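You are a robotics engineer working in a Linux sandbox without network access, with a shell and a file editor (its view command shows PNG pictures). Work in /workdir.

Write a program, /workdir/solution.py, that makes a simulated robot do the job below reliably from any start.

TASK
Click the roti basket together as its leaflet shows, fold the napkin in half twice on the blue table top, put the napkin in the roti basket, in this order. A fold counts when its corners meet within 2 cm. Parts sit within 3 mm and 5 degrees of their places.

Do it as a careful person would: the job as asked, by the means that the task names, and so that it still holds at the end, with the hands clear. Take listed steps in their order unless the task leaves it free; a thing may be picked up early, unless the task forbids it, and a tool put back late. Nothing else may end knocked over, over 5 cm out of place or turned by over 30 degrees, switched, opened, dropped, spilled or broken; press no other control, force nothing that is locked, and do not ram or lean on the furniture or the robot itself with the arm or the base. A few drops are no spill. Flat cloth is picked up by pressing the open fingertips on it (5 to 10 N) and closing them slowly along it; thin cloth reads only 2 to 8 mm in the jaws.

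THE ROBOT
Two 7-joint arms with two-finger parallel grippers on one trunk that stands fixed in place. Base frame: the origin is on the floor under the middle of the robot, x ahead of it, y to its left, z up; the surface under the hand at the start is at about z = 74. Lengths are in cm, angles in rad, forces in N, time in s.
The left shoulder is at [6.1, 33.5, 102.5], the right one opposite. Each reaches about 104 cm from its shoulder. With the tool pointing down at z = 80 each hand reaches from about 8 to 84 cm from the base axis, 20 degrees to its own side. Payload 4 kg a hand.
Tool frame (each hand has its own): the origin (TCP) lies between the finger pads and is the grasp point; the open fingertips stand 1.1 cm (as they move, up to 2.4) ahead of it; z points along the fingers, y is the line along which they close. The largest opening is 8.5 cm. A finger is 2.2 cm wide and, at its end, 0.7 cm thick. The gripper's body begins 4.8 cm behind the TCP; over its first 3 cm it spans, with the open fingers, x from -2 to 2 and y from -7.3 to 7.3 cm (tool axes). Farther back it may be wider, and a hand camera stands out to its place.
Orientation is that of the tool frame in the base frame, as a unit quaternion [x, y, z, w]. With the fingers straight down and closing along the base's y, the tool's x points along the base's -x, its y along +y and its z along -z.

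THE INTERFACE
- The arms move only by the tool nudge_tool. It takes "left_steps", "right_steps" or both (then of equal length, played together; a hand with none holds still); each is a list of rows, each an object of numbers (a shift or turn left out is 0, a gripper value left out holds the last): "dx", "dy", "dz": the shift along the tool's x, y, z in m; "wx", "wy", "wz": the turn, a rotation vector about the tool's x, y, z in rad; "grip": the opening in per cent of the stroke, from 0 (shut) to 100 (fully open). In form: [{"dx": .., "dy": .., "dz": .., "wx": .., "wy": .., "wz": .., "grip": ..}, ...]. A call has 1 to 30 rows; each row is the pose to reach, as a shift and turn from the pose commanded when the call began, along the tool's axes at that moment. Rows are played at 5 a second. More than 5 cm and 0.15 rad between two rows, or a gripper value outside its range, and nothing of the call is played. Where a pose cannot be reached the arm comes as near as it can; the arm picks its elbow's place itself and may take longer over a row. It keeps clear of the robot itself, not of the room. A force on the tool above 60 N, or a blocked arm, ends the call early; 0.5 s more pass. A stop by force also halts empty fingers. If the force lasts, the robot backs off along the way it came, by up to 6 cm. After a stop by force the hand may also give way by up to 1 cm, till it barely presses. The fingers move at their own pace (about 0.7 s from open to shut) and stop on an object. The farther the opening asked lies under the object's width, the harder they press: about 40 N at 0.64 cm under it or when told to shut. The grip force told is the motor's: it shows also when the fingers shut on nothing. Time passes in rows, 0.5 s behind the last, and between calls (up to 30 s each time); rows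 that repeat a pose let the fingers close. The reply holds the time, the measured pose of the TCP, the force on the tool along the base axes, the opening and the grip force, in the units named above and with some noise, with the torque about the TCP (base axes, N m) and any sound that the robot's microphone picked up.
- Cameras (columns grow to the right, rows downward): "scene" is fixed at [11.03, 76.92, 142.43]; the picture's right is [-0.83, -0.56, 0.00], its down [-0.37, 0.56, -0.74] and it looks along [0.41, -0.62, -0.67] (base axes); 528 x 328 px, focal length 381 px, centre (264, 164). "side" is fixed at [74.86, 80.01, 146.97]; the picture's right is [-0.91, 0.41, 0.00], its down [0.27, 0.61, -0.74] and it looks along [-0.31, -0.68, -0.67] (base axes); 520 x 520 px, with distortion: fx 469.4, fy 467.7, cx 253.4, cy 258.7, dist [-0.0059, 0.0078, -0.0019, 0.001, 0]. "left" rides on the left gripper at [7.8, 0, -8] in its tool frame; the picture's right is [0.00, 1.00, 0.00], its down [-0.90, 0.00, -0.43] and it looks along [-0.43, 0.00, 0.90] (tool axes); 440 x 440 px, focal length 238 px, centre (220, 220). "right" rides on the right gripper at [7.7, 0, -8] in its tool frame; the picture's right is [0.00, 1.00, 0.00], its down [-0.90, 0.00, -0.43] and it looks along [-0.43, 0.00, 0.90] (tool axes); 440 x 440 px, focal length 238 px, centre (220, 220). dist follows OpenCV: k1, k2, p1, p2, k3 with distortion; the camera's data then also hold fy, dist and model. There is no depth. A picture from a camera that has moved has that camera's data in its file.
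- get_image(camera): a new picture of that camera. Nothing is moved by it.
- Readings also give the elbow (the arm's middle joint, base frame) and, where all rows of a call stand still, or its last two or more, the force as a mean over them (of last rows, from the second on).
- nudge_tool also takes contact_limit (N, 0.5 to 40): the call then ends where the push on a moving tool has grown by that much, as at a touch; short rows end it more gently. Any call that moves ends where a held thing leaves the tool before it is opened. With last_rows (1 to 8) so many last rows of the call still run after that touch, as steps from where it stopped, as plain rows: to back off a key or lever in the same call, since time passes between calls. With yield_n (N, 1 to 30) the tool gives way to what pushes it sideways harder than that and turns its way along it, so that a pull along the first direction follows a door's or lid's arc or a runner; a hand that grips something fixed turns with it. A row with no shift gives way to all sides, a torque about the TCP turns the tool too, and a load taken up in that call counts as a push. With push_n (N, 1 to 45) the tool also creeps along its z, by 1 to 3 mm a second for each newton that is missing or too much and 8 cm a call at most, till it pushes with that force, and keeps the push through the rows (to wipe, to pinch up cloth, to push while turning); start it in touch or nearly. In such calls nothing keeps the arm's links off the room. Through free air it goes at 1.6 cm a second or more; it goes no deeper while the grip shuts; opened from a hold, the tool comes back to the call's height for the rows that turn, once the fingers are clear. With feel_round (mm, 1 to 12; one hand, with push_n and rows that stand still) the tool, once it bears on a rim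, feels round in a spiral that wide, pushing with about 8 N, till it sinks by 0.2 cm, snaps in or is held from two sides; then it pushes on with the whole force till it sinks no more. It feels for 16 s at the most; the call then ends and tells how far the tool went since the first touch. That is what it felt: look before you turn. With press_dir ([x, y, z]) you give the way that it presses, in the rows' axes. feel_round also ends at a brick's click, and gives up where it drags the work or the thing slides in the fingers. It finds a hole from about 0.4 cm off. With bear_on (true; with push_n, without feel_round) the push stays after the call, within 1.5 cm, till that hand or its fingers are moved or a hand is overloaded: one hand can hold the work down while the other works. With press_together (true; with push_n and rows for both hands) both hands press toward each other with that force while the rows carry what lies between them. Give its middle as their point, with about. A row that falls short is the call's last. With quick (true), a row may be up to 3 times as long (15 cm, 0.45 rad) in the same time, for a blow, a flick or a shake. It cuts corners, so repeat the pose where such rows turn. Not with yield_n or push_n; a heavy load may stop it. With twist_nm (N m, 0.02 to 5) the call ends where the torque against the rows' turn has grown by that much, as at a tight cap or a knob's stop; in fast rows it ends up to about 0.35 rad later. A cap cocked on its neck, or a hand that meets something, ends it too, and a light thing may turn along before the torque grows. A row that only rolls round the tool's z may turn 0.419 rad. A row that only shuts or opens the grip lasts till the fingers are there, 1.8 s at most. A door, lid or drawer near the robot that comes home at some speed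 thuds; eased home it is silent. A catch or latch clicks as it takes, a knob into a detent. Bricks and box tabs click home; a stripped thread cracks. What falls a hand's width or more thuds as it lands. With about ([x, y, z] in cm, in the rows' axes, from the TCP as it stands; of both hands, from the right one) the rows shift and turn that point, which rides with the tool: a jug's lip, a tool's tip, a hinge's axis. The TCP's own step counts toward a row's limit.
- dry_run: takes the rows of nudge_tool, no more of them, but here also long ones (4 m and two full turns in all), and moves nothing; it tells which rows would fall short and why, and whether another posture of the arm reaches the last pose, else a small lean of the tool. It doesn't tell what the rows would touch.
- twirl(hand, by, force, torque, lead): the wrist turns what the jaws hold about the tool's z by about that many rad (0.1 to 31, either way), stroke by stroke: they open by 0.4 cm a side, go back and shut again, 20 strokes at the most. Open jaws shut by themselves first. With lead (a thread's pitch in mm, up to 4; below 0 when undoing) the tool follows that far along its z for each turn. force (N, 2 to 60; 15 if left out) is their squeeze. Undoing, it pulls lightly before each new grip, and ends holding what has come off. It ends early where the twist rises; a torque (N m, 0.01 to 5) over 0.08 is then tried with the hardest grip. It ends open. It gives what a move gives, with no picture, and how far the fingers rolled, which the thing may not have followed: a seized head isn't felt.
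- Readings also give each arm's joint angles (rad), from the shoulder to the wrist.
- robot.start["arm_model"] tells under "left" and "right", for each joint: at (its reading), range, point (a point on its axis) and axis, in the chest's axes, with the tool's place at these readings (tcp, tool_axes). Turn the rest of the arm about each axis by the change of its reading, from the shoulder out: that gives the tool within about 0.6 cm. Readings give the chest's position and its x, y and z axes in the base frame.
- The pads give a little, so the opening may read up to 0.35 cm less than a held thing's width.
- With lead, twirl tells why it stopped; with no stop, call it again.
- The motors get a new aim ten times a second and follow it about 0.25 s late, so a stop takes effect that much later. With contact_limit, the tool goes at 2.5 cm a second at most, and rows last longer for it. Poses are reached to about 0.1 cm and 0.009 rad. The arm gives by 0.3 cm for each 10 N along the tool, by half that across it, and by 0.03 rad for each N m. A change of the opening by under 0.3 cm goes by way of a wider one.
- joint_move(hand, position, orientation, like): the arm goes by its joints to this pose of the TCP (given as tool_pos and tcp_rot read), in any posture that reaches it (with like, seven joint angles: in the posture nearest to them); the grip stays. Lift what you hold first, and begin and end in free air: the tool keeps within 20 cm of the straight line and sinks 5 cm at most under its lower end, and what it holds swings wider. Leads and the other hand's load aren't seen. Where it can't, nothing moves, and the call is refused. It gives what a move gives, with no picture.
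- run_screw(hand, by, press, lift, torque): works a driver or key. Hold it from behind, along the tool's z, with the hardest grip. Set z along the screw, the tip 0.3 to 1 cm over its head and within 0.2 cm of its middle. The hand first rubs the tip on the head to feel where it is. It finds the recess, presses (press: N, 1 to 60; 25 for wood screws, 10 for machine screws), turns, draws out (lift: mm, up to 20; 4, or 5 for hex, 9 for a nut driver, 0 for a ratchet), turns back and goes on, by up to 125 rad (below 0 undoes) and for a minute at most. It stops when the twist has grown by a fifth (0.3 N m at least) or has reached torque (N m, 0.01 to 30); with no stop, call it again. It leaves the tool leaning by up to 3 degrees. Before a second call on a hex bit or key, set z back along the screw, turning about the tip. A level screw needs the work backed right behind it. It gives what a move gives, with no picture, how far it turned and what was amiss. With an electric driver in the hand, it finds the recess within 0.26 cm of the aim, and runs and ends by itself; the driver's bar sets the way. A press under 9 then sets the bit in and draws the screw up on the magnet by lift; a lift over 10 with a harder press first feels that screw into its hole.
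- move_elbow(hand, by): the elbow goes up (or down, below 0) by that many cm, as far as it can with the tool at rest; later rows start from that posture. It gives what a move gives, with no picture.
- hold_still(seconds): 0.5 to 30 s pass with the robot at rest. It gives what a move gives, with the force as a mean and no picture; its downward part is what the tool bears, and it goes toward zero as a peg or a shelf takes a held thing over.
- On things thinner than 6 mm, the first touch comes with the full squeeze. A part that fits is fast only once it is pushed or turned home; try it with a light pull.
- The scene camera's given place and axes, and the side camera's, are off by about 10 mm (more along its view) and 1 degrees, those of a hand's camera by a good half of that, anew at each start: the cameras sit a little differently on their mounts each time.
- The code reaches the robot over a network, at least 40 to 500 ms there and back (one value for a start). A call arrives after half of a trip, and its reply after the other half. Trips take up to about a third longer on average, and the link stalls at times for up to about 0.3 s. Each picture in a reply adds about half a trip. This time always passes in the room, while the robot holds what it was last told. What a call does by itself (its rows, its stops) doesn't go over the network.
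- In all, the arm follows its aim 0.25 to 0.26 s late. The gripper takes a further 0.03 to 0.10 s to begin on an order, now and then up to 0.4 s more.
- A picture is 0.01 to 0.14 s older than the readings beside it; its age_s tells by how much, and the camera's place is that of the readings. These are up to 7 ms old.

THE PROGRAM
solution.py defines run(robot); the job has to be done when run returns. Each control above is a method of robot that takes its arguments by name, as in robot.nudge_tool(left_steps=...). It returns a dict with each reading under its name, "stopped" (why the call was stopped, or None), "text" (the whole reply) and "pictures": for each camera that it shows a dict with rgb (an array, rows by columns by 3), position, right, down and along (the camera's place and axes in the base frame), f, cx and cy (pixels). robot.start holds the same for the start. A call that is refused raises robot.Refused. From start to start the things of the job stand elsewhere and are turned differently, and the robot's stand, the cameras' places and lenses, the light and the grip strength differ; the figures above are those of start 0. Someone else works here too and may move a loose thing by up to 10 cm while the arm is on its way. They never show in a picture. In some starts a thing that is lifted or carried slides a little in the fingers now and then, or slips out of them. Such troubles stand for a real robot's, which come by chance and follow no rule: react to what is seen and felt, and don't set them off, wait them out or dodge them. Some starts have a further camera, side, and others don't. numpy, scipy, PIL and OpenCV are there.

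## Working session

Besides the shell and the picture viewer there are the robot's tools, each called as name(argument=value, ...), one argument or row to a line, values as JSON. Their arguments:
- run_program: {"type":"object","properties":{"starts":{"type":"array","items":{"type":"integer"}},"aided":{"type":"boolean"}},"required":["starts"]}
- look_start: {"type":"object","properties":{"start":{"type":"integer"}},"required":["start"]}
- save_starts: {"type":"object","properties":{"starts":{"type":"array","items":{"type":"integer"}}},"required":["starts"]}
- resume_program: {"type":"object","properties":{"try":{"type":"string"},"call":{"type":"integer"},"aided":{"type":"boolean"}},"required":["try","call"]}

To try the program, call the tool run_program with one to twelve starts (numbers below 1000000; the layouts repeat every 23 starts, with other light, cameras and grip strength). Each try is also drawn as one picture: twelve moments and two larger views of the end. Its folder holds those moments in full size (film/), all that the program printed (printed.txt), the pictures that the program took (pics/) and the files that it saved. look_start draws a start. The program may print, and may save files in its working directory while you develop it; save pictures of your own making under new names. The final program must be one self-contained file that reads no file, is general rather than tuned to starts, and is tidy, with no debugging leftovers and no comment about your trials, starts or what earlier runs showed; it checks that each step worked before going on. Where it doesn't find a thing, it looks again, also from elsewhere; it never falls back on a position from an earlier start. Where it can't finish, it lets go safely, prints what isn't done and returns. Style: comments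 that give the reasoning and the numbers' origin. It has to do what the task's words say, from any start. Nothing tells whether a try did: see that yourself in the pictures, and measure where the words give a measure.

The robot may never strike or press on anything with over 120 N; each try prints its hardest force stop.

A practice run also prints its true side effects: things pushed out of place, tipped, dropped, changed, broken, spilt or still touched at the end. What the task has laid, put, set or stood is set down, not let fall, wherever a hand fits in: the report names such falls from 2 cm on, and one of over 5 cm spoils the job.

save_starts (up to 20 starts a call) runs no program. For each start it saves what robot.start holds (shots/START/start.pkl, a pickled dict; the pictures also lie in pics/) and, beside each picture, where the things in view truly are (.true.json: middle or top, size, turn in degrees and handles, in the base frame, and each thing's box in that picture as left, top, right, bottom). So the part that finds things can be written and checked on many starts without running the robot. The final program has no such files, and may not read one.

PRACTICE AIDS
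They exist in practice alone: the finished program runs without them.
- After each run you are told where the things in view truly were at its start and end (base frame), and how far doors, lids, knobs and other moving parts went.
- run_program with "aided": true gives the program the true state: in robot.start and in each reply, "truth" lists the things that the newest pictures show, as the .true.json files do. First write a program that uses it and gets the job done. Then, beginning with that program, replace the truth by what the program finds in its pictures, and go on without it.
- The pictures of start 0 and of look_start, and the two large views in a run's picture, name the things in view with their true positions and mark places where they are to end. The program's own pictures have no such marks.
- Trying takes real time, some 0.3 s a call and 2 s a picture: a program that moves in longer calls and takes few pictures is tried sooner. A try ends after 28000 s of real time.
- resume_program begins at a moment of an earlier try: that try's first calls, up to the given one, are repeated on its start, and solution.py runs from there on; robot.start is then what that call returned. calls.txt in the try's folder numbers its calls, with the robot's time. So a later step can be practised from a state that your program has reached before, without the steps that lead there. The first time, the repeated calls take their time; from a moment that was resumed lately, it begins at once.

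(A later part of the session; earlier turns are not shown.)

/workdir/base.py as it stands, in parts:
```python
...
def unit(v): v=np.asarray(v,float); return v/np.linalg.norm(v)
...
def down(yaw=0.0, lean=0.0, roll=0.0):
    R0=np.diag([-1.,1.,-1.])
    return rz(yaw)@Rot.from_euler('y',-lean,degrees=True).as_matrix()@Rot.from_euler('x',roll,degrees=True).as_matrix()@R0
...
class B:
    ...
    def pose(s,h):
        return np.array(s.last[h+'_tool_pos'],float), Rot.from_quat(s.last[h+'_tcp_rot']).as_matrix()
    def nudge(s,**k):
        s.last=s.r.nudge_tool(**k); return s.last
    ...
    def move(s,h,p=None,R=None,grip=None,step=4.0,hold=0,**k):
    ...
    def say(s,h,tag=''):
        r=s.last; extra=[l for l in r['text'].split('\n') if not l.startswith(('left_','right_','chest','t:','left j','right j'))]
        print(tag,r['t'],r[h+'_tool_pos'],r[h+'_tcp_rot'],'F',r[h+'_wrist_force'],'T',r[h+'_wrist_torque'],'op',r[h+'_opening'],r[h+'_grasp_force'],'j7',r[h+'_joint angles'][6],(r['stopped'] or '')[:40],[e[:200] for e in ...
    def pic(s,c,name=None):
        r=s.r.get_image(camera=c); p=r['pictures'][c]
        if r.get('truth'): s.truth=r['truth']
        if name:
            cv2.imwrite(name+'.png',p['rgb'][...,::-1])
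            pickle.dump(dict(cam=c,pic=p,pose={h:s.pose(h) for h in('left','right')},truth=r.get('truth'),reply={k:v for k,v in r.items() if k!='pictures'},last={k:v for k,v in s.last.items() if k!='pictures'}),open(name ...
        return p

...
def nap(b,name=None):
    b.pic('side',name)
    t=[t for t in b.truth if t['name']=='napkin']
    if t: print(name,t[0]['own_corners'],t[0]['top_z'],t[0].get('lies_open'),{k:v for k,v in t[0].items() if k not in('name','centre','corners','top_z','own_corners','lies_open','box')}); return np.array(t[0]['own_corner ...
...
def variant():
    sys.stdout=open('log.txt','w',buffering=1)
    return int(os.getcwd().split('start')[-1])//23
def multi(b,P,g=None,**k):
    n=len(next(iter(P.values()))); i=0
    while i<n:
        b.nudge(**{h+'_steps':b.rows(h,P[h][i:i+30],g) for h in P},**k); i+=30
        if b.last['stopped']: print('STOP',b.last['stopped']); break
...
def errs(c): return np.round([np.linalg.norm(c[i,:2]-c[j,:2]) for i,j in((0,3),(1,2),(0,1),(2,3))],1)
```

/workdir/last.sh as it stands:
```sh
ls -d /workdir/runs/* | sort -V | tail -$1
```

View /workdir/v/m.png

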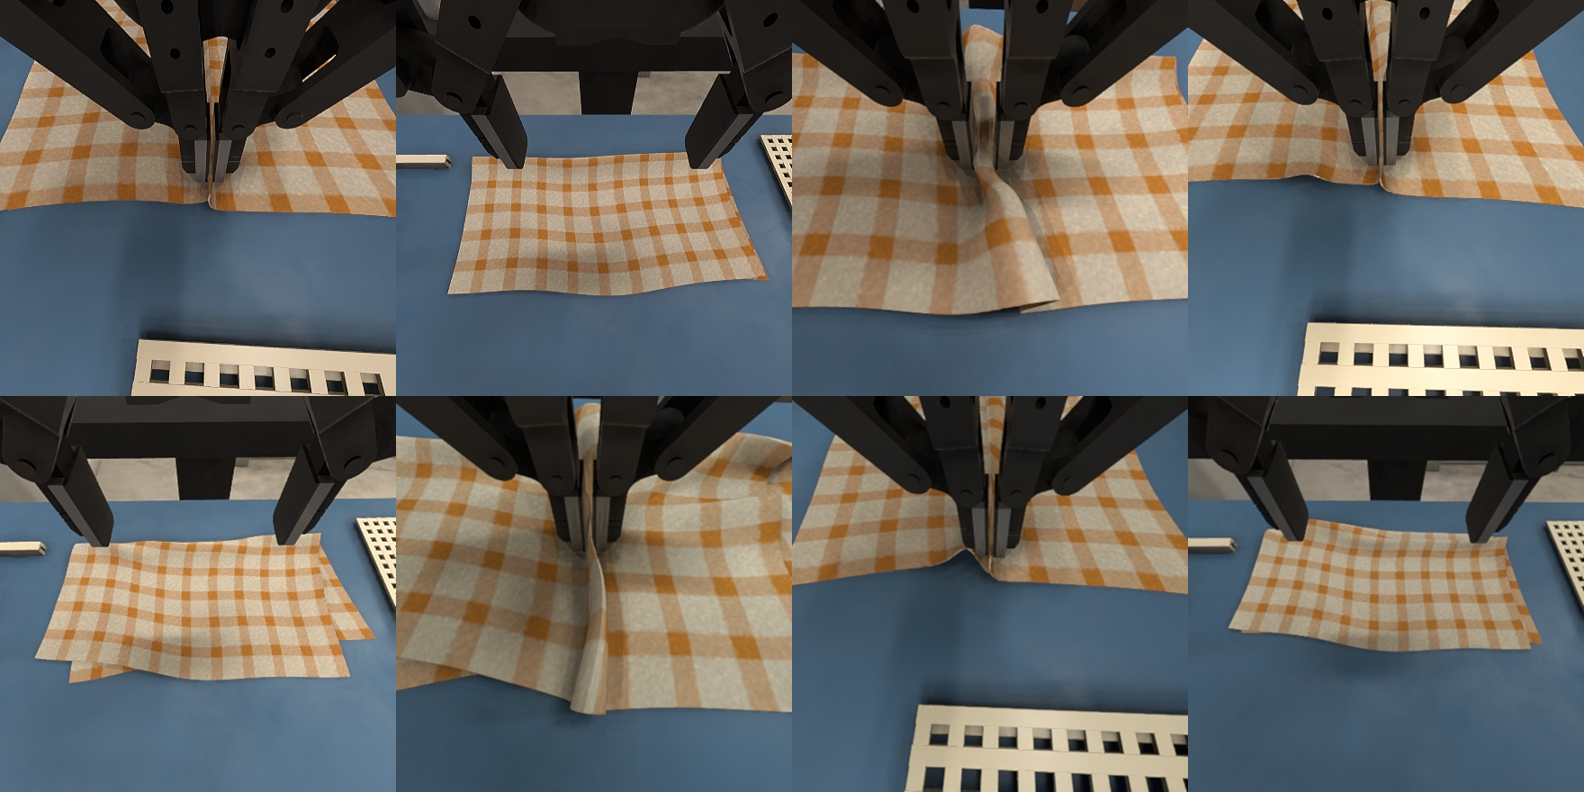

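```bash
cd /workdir; cat >> base.py <<'EOF'
def goto2(b,S,g,z=86):
    for h,(p,R) in S.items(): b.move(h,[*p[:2],z],R,grip=g)
def line(b,T,n,g=None,**k):
    P={}
    for h,(p,R) in T.items():
        p0,R0=b.pose(h); w=Rot.from_matrix(R0.T@R).as_rotvec()
        P[h]=[(p0+(p-p0)*f,R0@Rot.from_rotvec(w*f).as_matrix()) for f in np.arange(1,n+1)/n]
    multi(b,P,g,**k)
def pinch2(b,S,W,F=7,n=10):
    g=W/0.0853
    T={h:(np.array([*p[:2],74.9])-2.3*R[:,2],R) for h,(p,R) in S.items()}
    line(b,T,5,g); line(b,T,1)
    b.nudge(**{h+'_steps':[{}]*7 for h in S},push_n=F)
    for h in S: b.say(h,'pressed')
    rows=[{}]*2+[{'grip':x} for x in np.linspace(g,0,n)]+[{'grip':0}]*4
    b.nudge(**{h+'_steps':rows for h in S},push_n=F)
    for h in S: b.say(h,'pinched')
def lay(b,S,d,shift,H=18.0,run=22.0,tag=''):
    P0={h:np.array([*p[:2],74.1])-2.4*R[:,2] for h,(p,R) in S.items()}
    multi(b,{h:[(P0[h]+np.array([*(shift*f),H*f]),R) for f in np.linspace(0.03,1,16)] for h,(p,R) in S.items()})
    nap(b,'up'+tag); print({h:b.last[h+'_opening'] for h in S})
    multi(b,{h:[(P0[h]+np.array([*(shift+d*run*f),H+(0.6-H)*f]),R) for f in np.linspace(0.03,1,24)] for h,(p,R) in S.items()})
    E={h:b.pose(h) for h in S}
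    multi(b,{h:[E[h]]*3 for h in S},g=25)
    multi(b,{h:[(E[h][0]+np.array([*(d*4*f),2.5*f]),E[h][1]) for f in np.linspace(0.1,1,8)]+[(E[h][0]+np.array([*(d*4),2.5+8*f]),E[h][1]) for f in np.linspace(0.3,1,3)] for h in S})
EOF
cat > e9.py <<'EOF'
def run(robot):
    k=variant(); b=B(robot)
    W,OFF,W2,F2,IN=[(4.3,0,4.3,7,2.5),(4.3,0.4,4.5,12,2.5),(4.3,-0.4,4.5,5,2.5),(4.0,0,4.5,7,1.3),
                    (4.6,0,5.5,7,2.5),(4.0,0.4,6.5,7,2.5),(4.0,-0.4,8.3,7,2.5),(3.7,0,3.8,7,2.0)][k%8]; print('variant',k,W,OFF,W2,F2,IN)
    A,Bc,C,D=nap(b)
    ml,mr=(A+D)/2+[OFF,0,0],(Bc+C)/2-[OFF,0,0]; u=unit(mr-ml); yaw=np.degrees(np.arctan2(u[1],u[0]))
    S={'left':(ml+3*u,down(yaw)),'right':(mr-3*u,down(yaw+180))}
    goto2(b,S,W/0.0853); pinch2(b,S,W,7); nap(b)
    lay(b,S,np.array([-1.,0]),np.array([13.,0]),tag='1')
    c=nap(b,'f1'); print('ERR1',errs(c))
    e=c.mean(0); u=unit((c[1]+c[2]-c[0]-c[3])*[1,1,0]); v=np.array([-u[1],u[0],0]); yaw=np.degrees(np.arctan2(v[1],v[0]))
    S={'right':(e-12.3*v,down(yaw,12)),'left':(e-IN*v,down(yaw+180,12))}
    print(S['right'][1][:,2],S['left'][1][:,2])
    b.move('left',[58,25,88],S['left'][1]); 
    for h,(p,R) in S.items(): b.move(h,np.array([*p[:2],74.9])-10*R[:,2],R,grip=W2/0.0853); b.say(h,'over')
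    pinch2(b,S,W2,F2); b.pic('left','n2l'); b.pic('right','n2r'); nap(b,'n2s')
    lay(b,S,u[:2],-u[:2]*17,tag='2')
    b.move('right',[45,-35,95],down(90)); b.move('left',[55,-1,88],down(180),grip=100); b.pic('left','f2'); c=nap(b); print('ERR2',errs(c))
EOF
cat base.py e9.py > solution.py
```

```text
(no output)
```

run_program(
  starts=[0,23,46,69,92,115,138,161],
  aided=true,
)

```text
start 0: the program crashed; ended at 77 s after 35 calls; force stops 0; side effects: roti cloth is still touched; picture: runs/014_start0/film.png
truly, at the start (base frame, cm): roti basket middle [57.6, -37.9, 76.2], turned -93.0 degrees; steam grid middle [49.2, 22.5, 74.8], turned 91.0 degrees; steam grid middle [48.7, 42.1, 74.8], turned 159.0 degrees; basket handle middle [68.0, 33.8, 77.2], turned -90.0 degrees; rim trim middle [43.7, -29.8, 74.6], turned -89.0 degrees; basket handle middle [68.0, 26.8, 77.2], turned -90.0 degrees; rim trim middle [74.8, -32.1, 74.6], turned -77.0 degrees; napkin middle [57.6, -2.8, 74.0], its own corners [[41.2, 12.2, 74.1], [42.6, -18.0, 74.1], [73.0, -17.3, 74.2], [71.6, 13.0, 74.1]], 100% lying open; blue table top top [70.0, -6.7, 74.0], turned -90.0 degrees; roti basket top [57.6, -37.9, 75.2], turned -93.0 degrees; roti basket leaflet middle [86.2, 4.4, 87.3], turned -90.0 degrees
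truly, at the end (base frame, cm): roti basket middle [57.6, -37.9, 76.2], turned -93.0 degrees; steam grid middle [49.2, 22.5, 74.8], turned 91.0 degrees; steam grid middle [48.7, 42.1, 74.8], turned 159.0 degrees; basket handle middle [68.0, 33.8, 77.2], turned -90.0 degrees; rim trim middle [43.7, -29.8, 74.6], turned -89.0 degrees; basket handle middle [68.0, 26.8, 77.2], turned -90.0 degrees; rim trim middle [74.8, -32.1, 74.6], turned -77.0 degrees; napkin middle [53.1, 8.6, 79.9], its own corners [[59.4, 14.2, 74.1], [60.3, 3.9, 74.1], [60.5, 3.8, 74.1], [58.6, 14.0, 74.2]], 17% lying open; blue table top top [70.0, -6.7, 74.0], turned -90.0 degrees; roti basket leaflet middle [86.2, 4.4, 87.3], turned -90.0 degrees
Traceback (most recent call last):
  File "solution.py", line 142, in run
    lay(b,S,u[:2],-u[:2]*17,tag='2')
    ~~~^^^^^^^^^^^^^^^^^^^^^^^^^^^^^
  File "solution.py", line 122, in lay
    multi(b,{h:[(P0[h]+np.array([*(shift+d*run*f),H+(0.6-H)*f]),R) for f in np.linspace(0.03,1,24)] for h,(p,R) in S.items()})
    ~~~~~^^^^^^^^^^^^^^^^^^^^^^^^^^^^^^^^^^^^^^^^^^^^^^^^^^^^^^^^^^^^^^^^^^^^^^^^^^^^^^^^^^^^^^^^^^^^^^^^^^^^^^^^^^^^^^^^^^^^^
  File "solution.py", line 90, in multi
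    b.nudge(**{h+'_steps':b.rows(h,P[h][i:i+30],g) for h in P},**k); i+=30
    ~~~~~~~^^^^^^^^^^^^^^^^^^^^^^^^^^^^^^^^^^^^^^^^^^^^^^^^^^^^^^^^
  File "solution.py", line 21, in nudge
    s.last=s.r.nudge_tool(**k); return s.last
           ~~~~~~~~~~~~~~^^^^^
Refused: row 1 steps farther than a row can; nothing moved

start 23: the program crashed; ended at 70 s after 35 calls; force stops 0; side effects: roti cloth is still touched; picture: runs/014_start23/film.png
truly, at the start (base frame, cm): roti basket middle [57.6, -37.9, 76.2], turned -93.0 degrees; steam grid middle [49.2, 22.5, 74.8], turned 91.0 degrees; steam grid middle [48.7, 42.1, 74.8], turned 159.0 degrees; basket handle middle [68.0, 33.8, 77.2], turned -90.0 degrees; rim trim middle [43.7, -29.8, 74.6], turned -89.0 degrees; basket handle middle [68.0, 26.8, 77.2], turned -90.0 degrees; rim trim middle [74.8, -32.1, 74.6], turned -77.0 degrees; napkin middle [57.6, -2.8, 74.0], its own corners [[41.2, 12.2, 74.1], [42.6, -18.0, 74.1], [73.0, -17.3, 74.2], [71.6, 13.0, 74.1]], 100% lying open; blue table top top [70.0, -6.7, 74.0], turned -90.0 degrees; roti basket top [57.6, -37.9, 75.2], turned -93.0 degrees; roti basket leaflet middle [86.2, 4.4, 87.3], turned -90.0 degrees
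truly, at the end (base frame, cm): roti basket middle [57.6, -37.9, 76.2], turned -93.0 degrees; steam grid middle [49.2, 22.5, 74.8], turned 91.0 degrees; steam grid middle [48.7, 42.1, 74.8], turned 159.0 degrees; basket handle middle [68.0, 33.8, 77.2], turned -90.0 degrees; rim trim middle [43.7, -29.8, 74.6], turned -89.0 degrees; basket handle middle [68.0, 26.8, 77.2], turned -90.0 degrees; rim trim middle [74.8, -32.1, 74.6], turned -77.0 degrees; napkin middle [53.5, 7.9, 78.9], its own corners [[60.0, 14.6, 74.1], [61.8, 4.6, 74.1], [62.5, 4.7, 74.2], [59.6, 14.2, 74.2]], 21% lying open; blue table top top [70.0, -6.7, 74.0], turned -90.0 degrees; roti basket top [57.6, -37.9, 75.2], turned -93.0 degrees; roti basket leaflet middle [86.2, 4.4, 87.3], turned -90.0 degrees
Traceback (most recent call last):
  File "solution.py", line 142, in run
    lay(b,S,u[:2],-u[:2]*17,tag='2')
    ~~~^^^^^^^^^^^^^^^^^^^^^^^^^^^^^
  File "solution.py", line 122, in lay
    multi(b,{h:[(P0[h]+np.array([*(shift+d*run*f),H+(0.6-H)*f]),R) for f in np.linspace(0.03,1,24)] for h,(p,R) in S.items()})
    ~~~~~^^^^^^^^^^^^^^^^^^^^^^^^^^^^^^^^^^^^^^^^^^^^^^^^^^^^^^^^^^^^^^^^^^^^^^^^^^^^^^^^^^^^^^^^^^^^^^^^^^^^^^^^^^^^^^^^^^^^^
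  File "solution.py", line 90, in multi
    b.nudge(**{h+'_steps':b.rows(h,P[h][i:i+30],g) for h in P},**k); i+=30
    ~~~~~~~^^^^^^^^^^^^^^^^^^^^^^^^^^^^^^^^^^^^^^^^^^^^^^^^^^^^^^^^
  File "solution.py", line 21, in nudge
    s.last=s.r.nudge_tool(**k); return s.last
           ~~~~~~~~~~~~~~^^^^^
Refused: row 1 steps farther than a row can; nothing moved

start 46: the program crashed; ended at 67 s after 33 calls; force stops 0; side effects: roti cloth is still touched; picture: runs/014_start46/film.png
truly, at the start (base frame, cm): roti basket middle [57.6, -37.9, 76.2], turned -93.0 degrees; steam grid middle [49.2, 22.5, 74.8], turned 91.0 degrees; steam grid middle [48.7, 42.1, 74.8], turned 159.0 degrees; basket handle middle [68.0, 33.8, 77.2], turned -90.0 degrees; rim trim middle [43.7, -29.8, 74.6], turned -89.0 degrees; basket handle middle [68.0, 26.8, 77.2], turned -90.0 degrees; rim trim middle [74.8, -32.1, 74.6], turned -77.0 degrees; napkin middle [57.6, -2.8, 74.0], its own corners [[41.2, 12.2, 74.1], [42.6, -18.0, 74.1], [73.0, -17.3, 74.2], [71.6, 13.0, 74.1]], 100% lying open; blue table top top [70.0, -6.7, 74.0], turned -90.0 degrees; roti basket top [57.6, -37.9, 75.2], turned -93.0 degrees
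truly, at the end (base frame, cm): roti basket middle [57.6, -37.9, 76.2], turned -93.0 degrees; steam grid middle [49.2, 22.5, 74.8], turned 91.0 degrees; steam grid middle [48.7, 42.1, 74.8], turned 159.0 degrees; basket handle middle [68.0, 33.8, 77.2], turned -90.0 degrees; rim trim middle [43.7, -29.8, 74.6], turned -89.0 degrees; basket handle middle [68.0, 26.8, 77.2], turned -90.0 degrees; rim trim middle [74.8, -32.1, 74.6], turned -77.0 degrees; napkin middle [53.0, 9.6, 81.3], its own corners [[59.2, 13.8, 74.1], [60.0, 7.4, 74.1], [59.7, 7.2, 74.1], [58.7, 12.8, 74.8]], 14% lying open; blue table top top [70.0, -6.7, 74.0], turned -90.0 degrees; roti basket leaflet middle [86.2, 4.4, 87.3], turned -90.0 degrees
Traceback (most recent call last):
  File "solution.py", line 142, in run
    lay(b,S,u[:2],-u[:2]*17,tag='2')
    ~~~^^^^^^^^^^^^^^^^^^^^^^^^^^^^^
  File "solution.py", line 122, in lay
    multi(b,{h:[(P0[h]+np.array([*(shift+d*run*f),H+(0.6-H)*f]),R) for f in np.linspace(0.03,1,24)] for h,(p,R) in S.items()})
    ~~~~~^^^^^^^^^^^^^^^^^^^^^^^^^^^^^^^^^^^^^^^^^^^^^^^^^^^^^^^^^^^^^^^^^^^^^^^^^^^^^^^^^^^^^^^^^^^^^^^^^^^^^^^^^^^^^^^^^^^^^
  File "solution.py", line 90, in multi
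    b.nudge(**{h+'_steps':b.rows(h,P[h][i:i+30],g) for h in P},**k); i+=30
    ~~~~~~~^^^^^^^^^^^^^^^^^^^^^^^^^^^^^^^^^^^^^^^^^^^^^^^^^^^^^^^^
  File "solution.py", line 21, in nudge
    s.last=s.r.nudge_tool(**k); return s.last
           ~~~~~~~~~~~~~~^^^^^
Refused: row 1 steps farther than a row can; nothing moved

start 69: the program crashed; ended at 56 s after 29 calls; force stops 0; side effects: none; picture: runs/014_start69/film.png
truly, at the start (base frame, cm): roti basket middle [57.6, -37.9, 76.2], turned -93.0 degrees; steam grid middle [49.2, 22.5, 74.8], turned 91.0 degrees; steam grid middle [48.7, 42.1, 74.8], turned 159.0 degrees; basket handle middle [68.0, 33.8, 77.2], turned -90.0 degrees; rim trim middle [43.7, -29.8, 74.6], turned -89.0 degrees; basket handle middle [68.0, 26.8, 77.2], turned -90.0 degrees; rim trim middle [74.8, -32.1, 74.6], turned -77.0 degrees; napkin middle [57.6, -2.8, 74.0], its own corners [[41.2, 12.2, 74.1], [42.6, -18.0, 74.1], [73.0, -17.3, 74.2], [71.6, 13.0, 74.1]], 100% lying open; blue table top top [70.0, -6.7, 74.0], turned -90.0 degrees; roti basket top [57.6, -37.9, 75.2], turned -93.0 degrees; roti basket leaflet middle [86.2, 4.4, 87.3], turned -90.0 degrees
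truly, at the end (base frame, cm): roti basket middle [57.6, -37.9, 76.2], turned -93.0 degrees; steam grid middle [49.2, 22.5, 74.8], turned 91.0 degrees; steam grid middle [48.7, 42.1, 74.8], turned 159.0 degrees; basket handle middle [68.0, 33.8, 77.2], turned -90.0 degrees; rim trim middle [43.7, -29.8, 74.6], turned -89.0 degrees; basket handle middle [68.0, 26.8, 77.2], turned -90.0 degrees; rim trim middle [74.8, -32.1, 74.6], turned -77.0 degrees; napkin middle [67.6, -3.7, 74.9], its own corners [[68.4, 11.7, 74.1], [68.3, -18.1, 74.1], [70.2, -18.2, 74.1], [69.3, 10.9, 74.2]], 34% lying open; blue table top top [70.0, -6.7, 74.0], turned -90.0 degrees; roti basket leaflet middle [86.2, 4.4, 87.3], turned -90.0 degrees
Traceback (most recent call last):
  File "solution.py", line 141, in run
    pinch2(b,S,W2,F2); b.pic('left','n2l'); b.pic('right','n2r'); nap(b,'n2s')
    ~~~~~~^^^^^^^^^^^
  File "solution.py", line 112, in pinch2
    line(b,T,5,g); line(b,T,1)
                   ~~~~^^^^^^^
  File "solution.py", line 108, in line
    multi(b,P,g,**k)
    ~~~~~^^^^^^^^^^^
  File "solution.py", line 90, in multi
    b.nudge(**{h+'_steps':b.rows(h,P[h][i:i+30],g) for h in P},**k); i+=30
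    ~~~~~~~^^^^^^^^^^^^^^^^^^^^^^^^^^^^^^^^^^^^^^^^^^^^^^^^^^^^^^^^
  File "solution.py", line 21, in nudge
    s.last=s.r.nudge_tool(**k); return s.last
           ~~~~~~~~~~~~~~^^^^^
Refused: row 1 steps farther than a row can; nothing moved

start 92: the program crashed; ended at 62 s after 33 calls; force stops 0; side effects: roti cloth is still touched; picture: runs/014_start92/film.png
truly, at the start (base frame, cm): roti basket middle [57.6, -37.9, 76.2], turned -93.0 degrees; steam grid middle [49.2, 22.5, 74.8], turned 91.0 degrees; steam grid middle [48.7, 42.1, 74.8], turned 159.0 degrees; basket handle middle [68.0, 33.8, 77.2], turned -90.0 degrees; rim trim middle [43.7, -29.8, 74.6], turned -89.0 degrees; basket handle middle [68.0, 26.8, 77.2], turned -90.0 degrees; rim trim middle [74.8, -32.1, 74.6], turned -77.0 degrees; napkin middle [57.6, -2.8, 74.0], its own corners [[41.2, 12.2, 74.1], [42.6, -18.0, 74.1], [73.0, -17.3, 74.2], [71.6, 13.0, 74.1]], 100% lying open; blue table top top [70.0, -6.7, 74.0], turned -90.0 degrees; roti basket top [57.6, -37.9, 75.2], turned -93.0 degrees
truly, at the end (base frame, cm): roti basket middle [57.6, -37.9, 76.2], turned -93.0 degrees; steam grid middle [49.2, 22.5, 74.8], turned 91.0 degrees; steam grid middle [48.7, 42.1, 74.8], turned 159.0 degrees; basket handle middle [68.0, 33.8, 77.2], turned -90.0 degrees; rim trim middle [43.7, -29.8, 74.6], turned -89.0 degrees; basket handle middle [68.0, 26.8, 77.2], turned -90.0 degrees; rim trim middle [74.8, -32.1, 74.6], turned -77.0 degrees; napkin middle [53.0, 9.4, 80.2], its own corners [[59.1, 14.7, 74.1], [60.2, 8.6, 74.1], [61.7, 7.9, 74.7], [59.1, 13.4, 74.1]], 14% lying open; blue table top top [70.0, -6.7, 74.0], turned -90.0 degrees; roti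 basket top [57.6, -37.9, 75.2], turned -93.0 degrees; roti basket leaflet middle [86.2, 4.4, 87.3], turned -90.0 degrees
Traceback (most recent call last):
  File "solution.py", line 142, in run
    lay(b,S,u[:2],-u[:2]*17,tag='2')
    ~~~^^^^^^^^^^^^^^^^^^^^^^^^^^^^^
  File "solution.py", line 122, in lay
    multi(b,{h:[(P0[h]+np.array([*(shift+d*run*f),H+(0.6-H)*f]),R) for f in np.linspace(0.03,1,24)] for h,(p,R) in S.items()})
    ~~~~~^^^^^^^^^^^^^^^^^^^^^^^^^^^^^^^^^^^^^^^^^^^^^^^^^^^^^^^^^^^^^^^^^^^^^^^^^^^^^^^^^^^^^^^^^^^^^^^^^^^^^^^^^^^^^^^^^^^^^
  File "solution.py", line 90, in multi
    b.nudge(**{h+'_steps':b.rows(h,P[h][i:i+30],g) for h in P},**k); i+=30
    ~~~~~~~^^^^^^^^^^^^^^^^^^^^^^^^^^^^^^^^^^^^^^^^^^^^^^^^^^^^^^^^
  File "solution.py", line 21, in nudge
    s.last=s.r.nudge_tool(**k); return s.last
           ~~~~~~~~~~~~~~^^^^^
Refused: row 1 steps farther than a row can; nothing moved

start 115: the program crashed; ended at 72 s after 33 calls; force stops 0; side effects: roti cloth is still touched; picture: runs/014_start115/film.png
truly, at the start (base frame, cm): roti basket middle [57.6, -37.9, 76.2], turned -93.0 degrees; steam grid middle [49.3, 22.5, 74.8], turned 91.0 degrees; steam grid middle [48.8, 42.1, 74.8], turned 159.0 degrees; basket handle middle [68.0, 33.7, 77.2], turned -90.0 degrees; rim trim middle [43.7, -29.9, 74.6], turned -89.0 degrees; basket handle middle [68.0, 26.8, 77.2], turned -90.0 degrees; rim trim middle [74.8, -32.1, 74.6], turned -77.0 degrees; napkin middle [57.6, -2.8, 74.0], its own corners [[41.3, 12.2, 74.1], [42.6, -18.1, 74.1], [73.0, -17.3, 74.2], [71.6, 12.9, 74.1]], 100% lying open; blue table top top [70.0, -6.7, 74.0], turned -90.0 degrees; roti basket top [57.6, -37.9, 75.2], turned -93.0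 degrees
truly, at the end (base frame, cm): roti basket middle [57.6, -37.9, 76.2], turned -93.0 degrees; steam grid middle [49.3, 22.5, 74.8], turned 91.0 degrees; steam grid middle [48.8, 42.1, 74.8], turned 159.0 degrees; basket handle middle [68.0, 33.7, 77.2], turned -90.0 degrees; rim trim middle [43.7, -29.9, 74.6], turned -89.0 degrees; basket handle middle [68.0, 26.8, 77.2], turned -90.0 degrees; rim trim middle [74.8, -32.1, 74.6], turned -77.0 degrees; napkin middle [52.8, 7.5, 79.3], its own corners [[59.7, 12.6, 74.1], [58.3, 1.3, 74.1], [60.9, 3.6, 74.1], [59.7, 12.5, 74.1]], 20% lying open; blue table top top [70.0, -6.7, 74.0], turned -90.0 degrees; roti basket leaflet middle [86.2, 4.3, 87.3], turned -90.0 degrees
Traceback (most recent call last):
  File "solution.py", line 142, in run
    lay(b,S,u[:2],-u[:2]*17,tag='2')
    ~~~^^^^^^^^^^^^^^^^^^^^^^^^^^^^^
  File "solution.py", line 122, in lay
    multi(b,{h:[(P0[h]+np.array([*(shift+d*run*f),H+(0.6-H)*f]),R) for f in np.linspace(0.03,1,24)] for h,(p,R) in S.items()})
    ~~~~~^^^^^^^^^^^^^^^^^^^^^^^^^^^^^^^^^^^^^^^^^^^^^^^^^^^^^^^^^^^^^^^^^^^^^^^^^^^^^^^^^^^^^^^^^^^^^^^^^^^^^^^^^^^^^^^^^^^^^
  File "solution.py", line 90, in multi
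    b.nudge(**{h+'_steps':b.rows(h,P[h][i:i+30],g) for h in P},**k); i+=30
    ~~~~~~~^^^^^^^^^^^^^^^^^^^^^^^^^^^^^^^^^^^^^^^^^^^^^^^^^^^^^^^^
  File "solution.py", line 21, in nudge
    s.last=s.r.nudge_tool(**k); return s.last
           ~~~~~~~~~~~~~~^^^^^
Refused: row 1 steps farther than a row can; nothing moved

start 138: the program ran to its end; ended at 95 s after 42 calls; force stops 0; side effects: none; picture: runs/014_start138/film.png
truly, at the start (base frame, cm): roti basket middle [57.6, -37.9, 76.2], turned -93.0 degrees; steam grid middle [49.2, 22.5, 74.8], turned 91.0 degrees; steam grid middle [48.7, 42.1, 74.8], turned 159.0 degrees; basket handle middle [68.0, 33.8, 77.2], turned -90.0 degrees; rim trim middle [43.7, -29.8, 74.6], turned -89.0 degrees; basket handle middle [68.0, 26.8, 77.2], turned -90.0 degrees; rim trim middle [74.8, -32.1, 74.6], turned -77.0 degrees; napkin middle [57.6, -2.8, 74.0], its own corners [[41.2, 12.2, 74.1], [42.6, -18.0, 74.1], [73.0, -17.3, 74.2], [71.6, 13.0, 74.1]], 100% lying open; blue table top top [70.0, -6.7, 74.0], turned -90.0 degrees; roti basket top [57.6, -37.9, 75.2], turned -93.0 degrees; roti basket leaflet middle [86.2, 4.4, 87.3], turned -90.0 degrees
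truly, at the end (base frame, cm): roti basket middle [57.6, -37.9, 76.2], turned -93.0 degrees; steam grid middle [49.2, 22.5, 74.8], turned 91.0 degrees; steam grid middle [48.7, 42.1, 74.8], turned 159.0 degrees; basket handle middle [68.0, 33.8, 77.2], turned -90.0 degrees; rim trim middle [43.7, -29.8, 74.6], turned -89.0 degrees; basket handle middle [68.0, 26.8, 77.2], turned -90.0 degrees; rim trim middle [74.8, -32.1, 74.6], turned -77.0 degrees; napkin middle [50.2, 15.3, 76.1], its own corners [[52.8, 14.0, 74.1], [53.3, 12.6, 74.1], [59.4, 15.1, 74.1], [59.4, 15.0, 74.1]], 22% lying open; blue table top top [70.0, -6.7, 74.0], turned -90.0 degrees; roti basket top [57.6, -37.9, 75.2], turned -93.0 degrees; roti basket leaflet middle [86.2, 4.4, 87.3], turned -90.0 degrees

start 161: the program crashed; ended at 69 s after 35 calls; force stops 0; side effects: roti cloth is still touched; picture: runs/014_start161/film.png
truly, at the start (base frame, cm): roti basket middle [57.6, -37.9, 76.2], turned -93.0 degrees; steam grid middle [49.2, 22.5, 74.8], turned 91.0 degrees; steam grid middle [48.7, 42.1, 74.8], turned 159.0 degrees; basket handle middle [68.0, 33.8, 77.2], turned -90.0 degrees; rim trim middle [43.7, -29.8, 74.6], turned -89.0 degrees; basket handle middle [68.0, 26.8, 77.2], turned -90.0 degrees; rim trim middle [74.8, -32.1, 74.6], turned -77.0 degrees; napkin middle [57.6, -2.8, 74.0], its own corners [[41.2, 12.2, 74.1], [42.6, -18.0, 74.1], [73.0, -17.3, 74.2], [71.6, 13.0, 74.1]], 100% lying open; blue table top top [70.0, -6.7, 74.0], turned -90.0 degrees; roti basket top [57.6, -37.9, 75.2], turned -93.0 degrees
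truly, at the end (base frame, cm): roti basket middle [57.6, -37.9, 76.2], turned -93.0 degrees; steam grid middle [49.2, 22.5, 74.8], turned 91.0 degrees; steam grid middle [48.7, 42.1, 74.8], turned 159.0 degrees; basket handle middle [68.0, 33.8, 77.2], turned -90.0 degrees; rim trim middle [43.7, -29.8, 74.6], turned -89.0 degrees; basket handle middle [68.0, 26.8, 77.2], turned -90.0 degrees; rim trim middle [74.8, -32.1, 74.6], turned -77.0 degrees; napkin middle [52.0, 7.6, 78.6], its own corners [[56.1, 16.1, 74.1], [56.7, -3.8, 74.1], [63.2, 7.6, 74.1], [57.0, 14.3, 74.1]], 29% lying open; blue table top top [70.0, -6.7, 74.0], turned -90.0 degrees; roti basket leaflet middle [86.2, 4.4, 87.3], turned -90.0 degrees
Traceback (most recent call last):
  File "solution.py", line 142, in run
    lay(b,S,u[:2],-u[:2]*17,tag='2')
    ~~~^^^^^^^^^^^^^^^^^^^^^^^^^^^^^
  File "solution.py", line 122, in lay
    multi(b,{h:[(P0[h]+np.array([*(shift+d*run*f),H+(0.6-H)*f]),R) for f in np.linspace(0.03,1,24)] for h,(p,R) in S.items()})
    ~~~~~^^^^^^^^^^^^^^^^^^^^^^^^^^^^^^^^^^^^^^^^^^^^^^^^^^^^^^^^^^^^^^^^^^^^^^^^^^^^^^^^^^^^^^^^^^^^^^^^^^^^^^^^^^^^^^^^^^^^^
  File "solution.py", line 90, in multi
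    b.nudge(**{h+'_steps':b.rows(h,P[h][i:i+30],g) for h in P},**k); i+=30
    ~~~~~~~^^^^^^^^^^^^^^^^^^^^^^^^^^^^^^^^^^^^^^^^^^^^^^^^^^^^^^^^
  File "solution.py", line 21, in nudge
    s.last=s.r.nudge_tool(**k); return s.last
           ~~~~~~~~~~~~~~^^^^^
Refused: row 1 steps farther than a row can; nothing moved
```

```bash
cd /workdir; cut -c1-250 runs/014_start0/log.txt; for d in $(./last.sh 8); do echo $d; grep -E "variant|ERR|STOP|^up|^\{'" $d/log.txt | cut -c1-200; done
```

```text
variant 0 4.3 0 4.3 7 2.5
None [[41.2, 12.2, 74.1], [42.6, -18.0, 74.1], [73.0, -17.3, 74.2], [71.6, 13.0, 74.1]] 74.2 1.0 {}
dry False left hand would fall short: row 4 (row 4: joint 6, 7 at its end (1 is at the shoulder); short by 3.8 cm and 0.332 rad; another posture of the arm reaches the last pose)
dry False right hand would fall short: row 3, 4 (row 3: joint 6, 7 at its end (1 is at the shoulder); short by 1.6 cm and 0.105 rad; another posture of the arm reaches the last pose)
pressed 24.8 [56.56, 9.54, 76.32] [0.69, 0.724, 0.001, 0.0] F [-0.2, 0.3, 6.8] T [0.07, 0.08, -0.01] op 4.38 1.2 j7 -1.63  []
pressed 24.8 [57.69, -14.66, 76.3] [0.724, -0.69, -0.002, -0.002] F [-1.5, -0.3, 7.9] T [-0.09, 0.12, -0.02] op 4.32 1.1 j7 -1.744  []
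pinched 29.5 [56.72, 9.5, 76.52] [0.688, 0.725, 0.004, 0.001] F [0.9, 0.4, 6.4] T [0.0, -0.05, 0.02] op 0.21 39.8 j7 -1.639  []
pinched 29.5 [57.74, -14.62, 76.51] [0.724, -0.69, -0.001, -0.002] F [-0.9, -0.9, 6.9] T [-0.05, 0.03, 0.02] op 0.16 39.7 j7 -1.747  []
None [[43.1, 12.3, 74.1], [44.7, -18.0, 74.1], [71.3, -17.2, 74.2], [69.6, 13.0, 74.1]] 75.6 0.91 {}
up1 [[69.6, 13.0, 77.9], [70.1, -17.2, 77.9], [70.7, -17.6, 78.1], [71.1, 12.1, 78.6]] 92.9 0.08 {}
{'left': 0.21, 'right': 0.16}
f1 [[60.9, 13.5, 74.1], [62.4, -16.8, 74.1], [62.5, -17.0, 74.3], [60.6, 12.9, 74.2]] 75.6 0.53 {}
ERR1 [ 0.7  0.2 30.3 30. ]
[ 0.20758088  0.01172384 -0.9781476 ] [-0.20758088 -0.01172384 -0.9781476 ]
over 53.7 [47.08, -2.65, 84.71] [-0.026, 0.994, 0.0, 0.102] F [-0.2, -0.6, -0.1] T [0.05, 0.0, 0.0] op 4.26 0.1 j7 -3.07  []
over 56.3 [61.24, -2.01, 84.81] [0.995, 0.027, -0.1, 0.004] F [-0.2, 0.0, 0.1] T [-0.03, -0.03, -0.01] op 4.28 0.0 j7 -0.522  []
pressed 61.6 [49.08, -2.51, 76.49] [-0.031, 0.994, 0.004, 0.106] F [-1.2, -0.9, 8.9] T [0.06, 0.08, 0.01] op 4.34 1.6 j7 -2.897  []
pressed 61.6 [59.5, -1.89, 76.53] [0.994, 0.029, -0.102, 0.001] F [-1.6, 1.4, 7.6] T [-0.02, -0.06, 0.01] op 4.31 1.1 j7 -0.489  []
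pinched 71.1 [49.12, -2.44, 76.73] [-0.03, 0.994, 0.002, 0.105] F [0.1, 0.1, 7.9] T [0.02, 0.03, 0.03] op 0.33 4.1 j7 -2.908  []
pinched 71.1 [59.52, -2.04, 76.71] [0.995, 0.028, -0.099, 0.002] F [0.6, -1.2, 7.7] T [0.04, 0.0, 0.01] op 0.34 11.9 j7 -0.49  []
n2s [[61.0, 11.7, 74.1], [61.9, -15.3, 74.1], [62.0, -15.6, 74.2], [60.1, 11.2, 74.2]] 76.9 0.45 {}
up2 [[59.4, 14.2, 74.1], [60.3, 3.9, 74.1], [60.5, 3.8, 74.1], [58.6, 14.0, 74.2]] 86.9 0.17 {}
{'right': 0.16, 'left': 0.34}bash: ./last.sh: Permission denied
```

```bash
cd /workdir; chmod +x last.sh; for d in $(sh last.sh 8); do echo $d; grep -E "variant|ERR|STOP|^up|^\{'|n2s|pinched" $d/log.txt | cut -c1-200 | sed -E 's/^pinched.*op/  op/'; done; tail -30 runs/014_start0/calls.txt | cut -c1-200 | tail -8
```

```text
/workdir/runs/014_start0
variant 0 4.3 0 4.3 7 2.5
  op 0.21 39.8 j7 -1.639  []
  op 0.16 39.7 j7 -1.747  []
up1 [[69.6, 13.0, 77.9], [70.1, -17.2, 77.9], [70.7, -17.6, 78.1], [71.1, 12.1, 78.6]] 92.9 0.08 {}
{'left': 0.21, 'right': 0.16}
ERR1 [ 0.7  0.2 30.3 30. ]
  op 0.33 4.1 j7 -2.908  []
  op 0.34 11.9 j7 -0.49  []
n2s [[61.0, 11.7, 74.1], [61.9, -15.3, 74.1], [62.0, -15.6, 74.2], [60.1, 11.2, 74.2]] 76.9 0.45 {}
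up2 [[59.4, 14.2, 74.1], [60.3, 3.9, 74.1], [60.5, 3.8, 74.1], [58.6, 14.0, 74.2]] 86.9 0.17 {}
{'right': 0.16, 'left': 0.34}
/workdir/runs/014_start23
variant 1 4.3 0.4 4.5 12 2.5
  op 0.22 39.8 j7 -1.527  []
  op 0.14 39.9 j7 -1.89  []
up1 [[69.4, 12.9, 77.9], [69.5, -17.3, 78.0], [70.7, -17.1, 78.0], [70.6, 12.0, 78.2]] 93.0 0.09 {}
{'left': 0.16, 'right': 0.14}
ERR1 [ 0.5  0.4 30.3 30.1]
  op 0.32 7.9 j7 -2.909  []
  op 0.42 5.8 j7 -0.447  []
n2s [[61.4, 10.8, 74.1], [61.6, -15.6, 74.1], [62.3, -15.3, 74.2], [61.1, 10.3, 74.2]] 76.2 0.43 {}
up2 [[60.0, 14.6, 74.1], [61.8, 4.6, 74.1], [62.5, 4.7, 74.2], [59.6, 14.2, 74.2]] 86.6 0.21 {}
{'right': 0.24, 'left': 0.38}
/workdir/runs/014_start46
variant 2 4.3 -0.4 4.5 5 2.5
  op 0.22 39.7 j7 -1.571  []
  op 0.18 40.1 j7 -1.491  []
up1 [[68.8, 13.1, 78.0], [70.4, -17.1, 77.9], [71.8, -17.3, 77.9], [69.8, 12.1, 78.2]] 93.0 0.08 {}
{'left': 0.22, 'right': 0.18}
ERR1 [ 0.6  0.6 30.3 30.2]
  op 0.19 35.9 j7 -2.861  []
  op 0.68 31.8 j7 -0.454  []
n2s [[60.8, 11.3, 74.1], [62.3, -15.1, 74.1], [62.6, -15.2, 74.3], [60.7, 10.2, 74.2]] 78.5 0.42 {}
up2 [[59.2, 13.8, 74.1], [60.0, 7.4, 74.1], [59.7, 7.2, 74.1], [58.7, 12.8, 74.8]] 88.5 0.14 {}
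{'right': 0.19, 'left': 0.63}
/workdir/runs/014_start69
variant 3 4.0 0 4.5 7 1.3
  op 0.2 7.6 j7 -1.543  []
  op 0.23 31.8 j7 -2.412  []
up1 [[68.4, 13.1, 76.8], [68.5, -17.1, 76.1], [69.5, -17.4, 76.0], [70.3, 12.2, 77.4]] 91.9 0.09 {}
{'left': 0.2, 'right': 0.23}
ERR1 [ 1.2  1.9 29.8 29.1]
/workdir/runs/014_start92
variant 4 4.6 0 5.5 7 2.5
  op 0.2 44.3 j7 -1.566  []
  op 0.16 45.1 j7 -1.471  []
up1 [[68.7, 12.8, 78.1], [70.4, -17.4, 78.0], [71.4, -17.6, 78.0], [70.1, 11.9, 78.3]] 93.1 0.09 {}
{'left': 0.2, 'right': 0.16}
ERR1 [ 0.6  0.5 30.2 30.2]
  op 0.21 45.0 j7 -2.882  []
  op 0.26 45.0 j7 -0.457  []
n2s [[59.7, 12.2, 74.1], [61.4, -14.1, 74.1], [61.9, -14.3, 74.3], [59.9, 11.0, 74.2]] 76.7 0.43 {}
up2 [[59.1, 14.7, 74.1], [60.2, 8.6, 74.1], [61.7, 7.8, 74.7], [59.1, 13.4, 74.1]] 87.4 0.14 {}
{'right': 0.21, 'left': 0.26}
/workdir/runs/014_start115
variant 5 4.0 0.4 6.5 7 2.5
  op 0.22 40.4 j7 -1.58  []
  op 0.16 40.7 j7 -1.616  []
up1 [[69.9, 12.9, 77.9], [69.8, -17.4, 77.9], [70.4, -17.6, 77.8], [71.4, 12.1, 78.4]] 92.9 0.09 {}
{'left': 0.22, 'right': 0.16}
ERR1 [ 0.5  0.4 30.3 30.2]
  op 0.23 35.9 j7 -2.908  []
  op 0.21 32.3 j7 -0.449  []
n2s [[61.7, 10.3, 74.1], [60.6, -14.7, 74.1], [61.0, -14.8, 74.3], [61.6, 9.2, 74.2]] 77.1 0.42 {}
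up2 [[59.7, 12.6, 74.1], [58.3, 1.3, 74.1], [60.9, 3.6, 74.1], [59.8, 12.5, 74.1]] 87.0 0.2 {}
{'right': 0.23, 'left': 0.21}
/workdir/runs/014_start138
variant 6 4.0 -0.4 8.3 7 2.5
  op 0.17 36.0 j7 -1.646  []
  op 0.21 36.0 j7 -1.841  []
up1 [[67.5, 14.0, 81.6], [70.6, -15.9, 78.0], [71.2, -18.2, 78.0], [69.8, 11.4, 77.1]] 93.1 0.16 {}
{'left': 0.17, 'right': 0.21}
ERR1 [ 8.3  3.8 30.4 30.2]
  op 0.67 22.2 j7 -2.852  []
  op 0.26 16.9 j7 -0.538  []
n2s [[51.1, 13.4, 74.1], [61.5, -11.0, 74.0], [64.0, -12.2, 74.1], [62.3, 8.4, 74.1]] 76.9 0.46 {}
up2 [[51.5, 14.5, 74.1], [53.5, 12.1, 74.9], [59.8, 14.7, 78.1], [60.7, 14.7, 81.7]] 92.6 0.12 {}
{'right': 0.32, 'left': 0.26}
ERR2 [6.7 6.6 1.5 0.1]
/workdir/runs/014_start161
variant 7 3.7 0 3.8 7 2.0
  op 0.21 9.4 j7 -1.681  []
  op 0.21 10.2 j7 -1.822  []
up1 [[68.7, 12.9, 78.0], [70.0, -17.3, 78.0], [71.1, -17.4, 77.9], [70.1, 12.0, 78.4]] 93.0 0.09 {}
{'left': 0.21, 'right': 0.21}
ERR1 [ 0.6  0.4 30.3 30.1]
  op 0.15 26.1 j7 -2.904  []
  op 0.25 3.1 j7 -0.503  []
n2s [[59.6, 12.1, 74.1], [61.3, -16.7, 74.1], [62.4, -15.6, 74.2], [59.3, 10.8, 74.2]] 76.3 0.46 {}
up2 [[56.1, 16.0, 74.1], [56.7, -3.8, 74.1], [63.3, 7.2, 74.1], [56.8, 14.6, 74.1]] 86.7 0.29 {}
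{'right': 0.15, 'left': 0.25}
27 59.3 s nudge_tool
28 61.6 s nudge_tool
29 71.1 s nudge_tool
30 71.5 s get_image
31 72.1 s get_image
32 72.7 s get_image
33 76.2 s nudge_tool
34 76.5 s get_image
```

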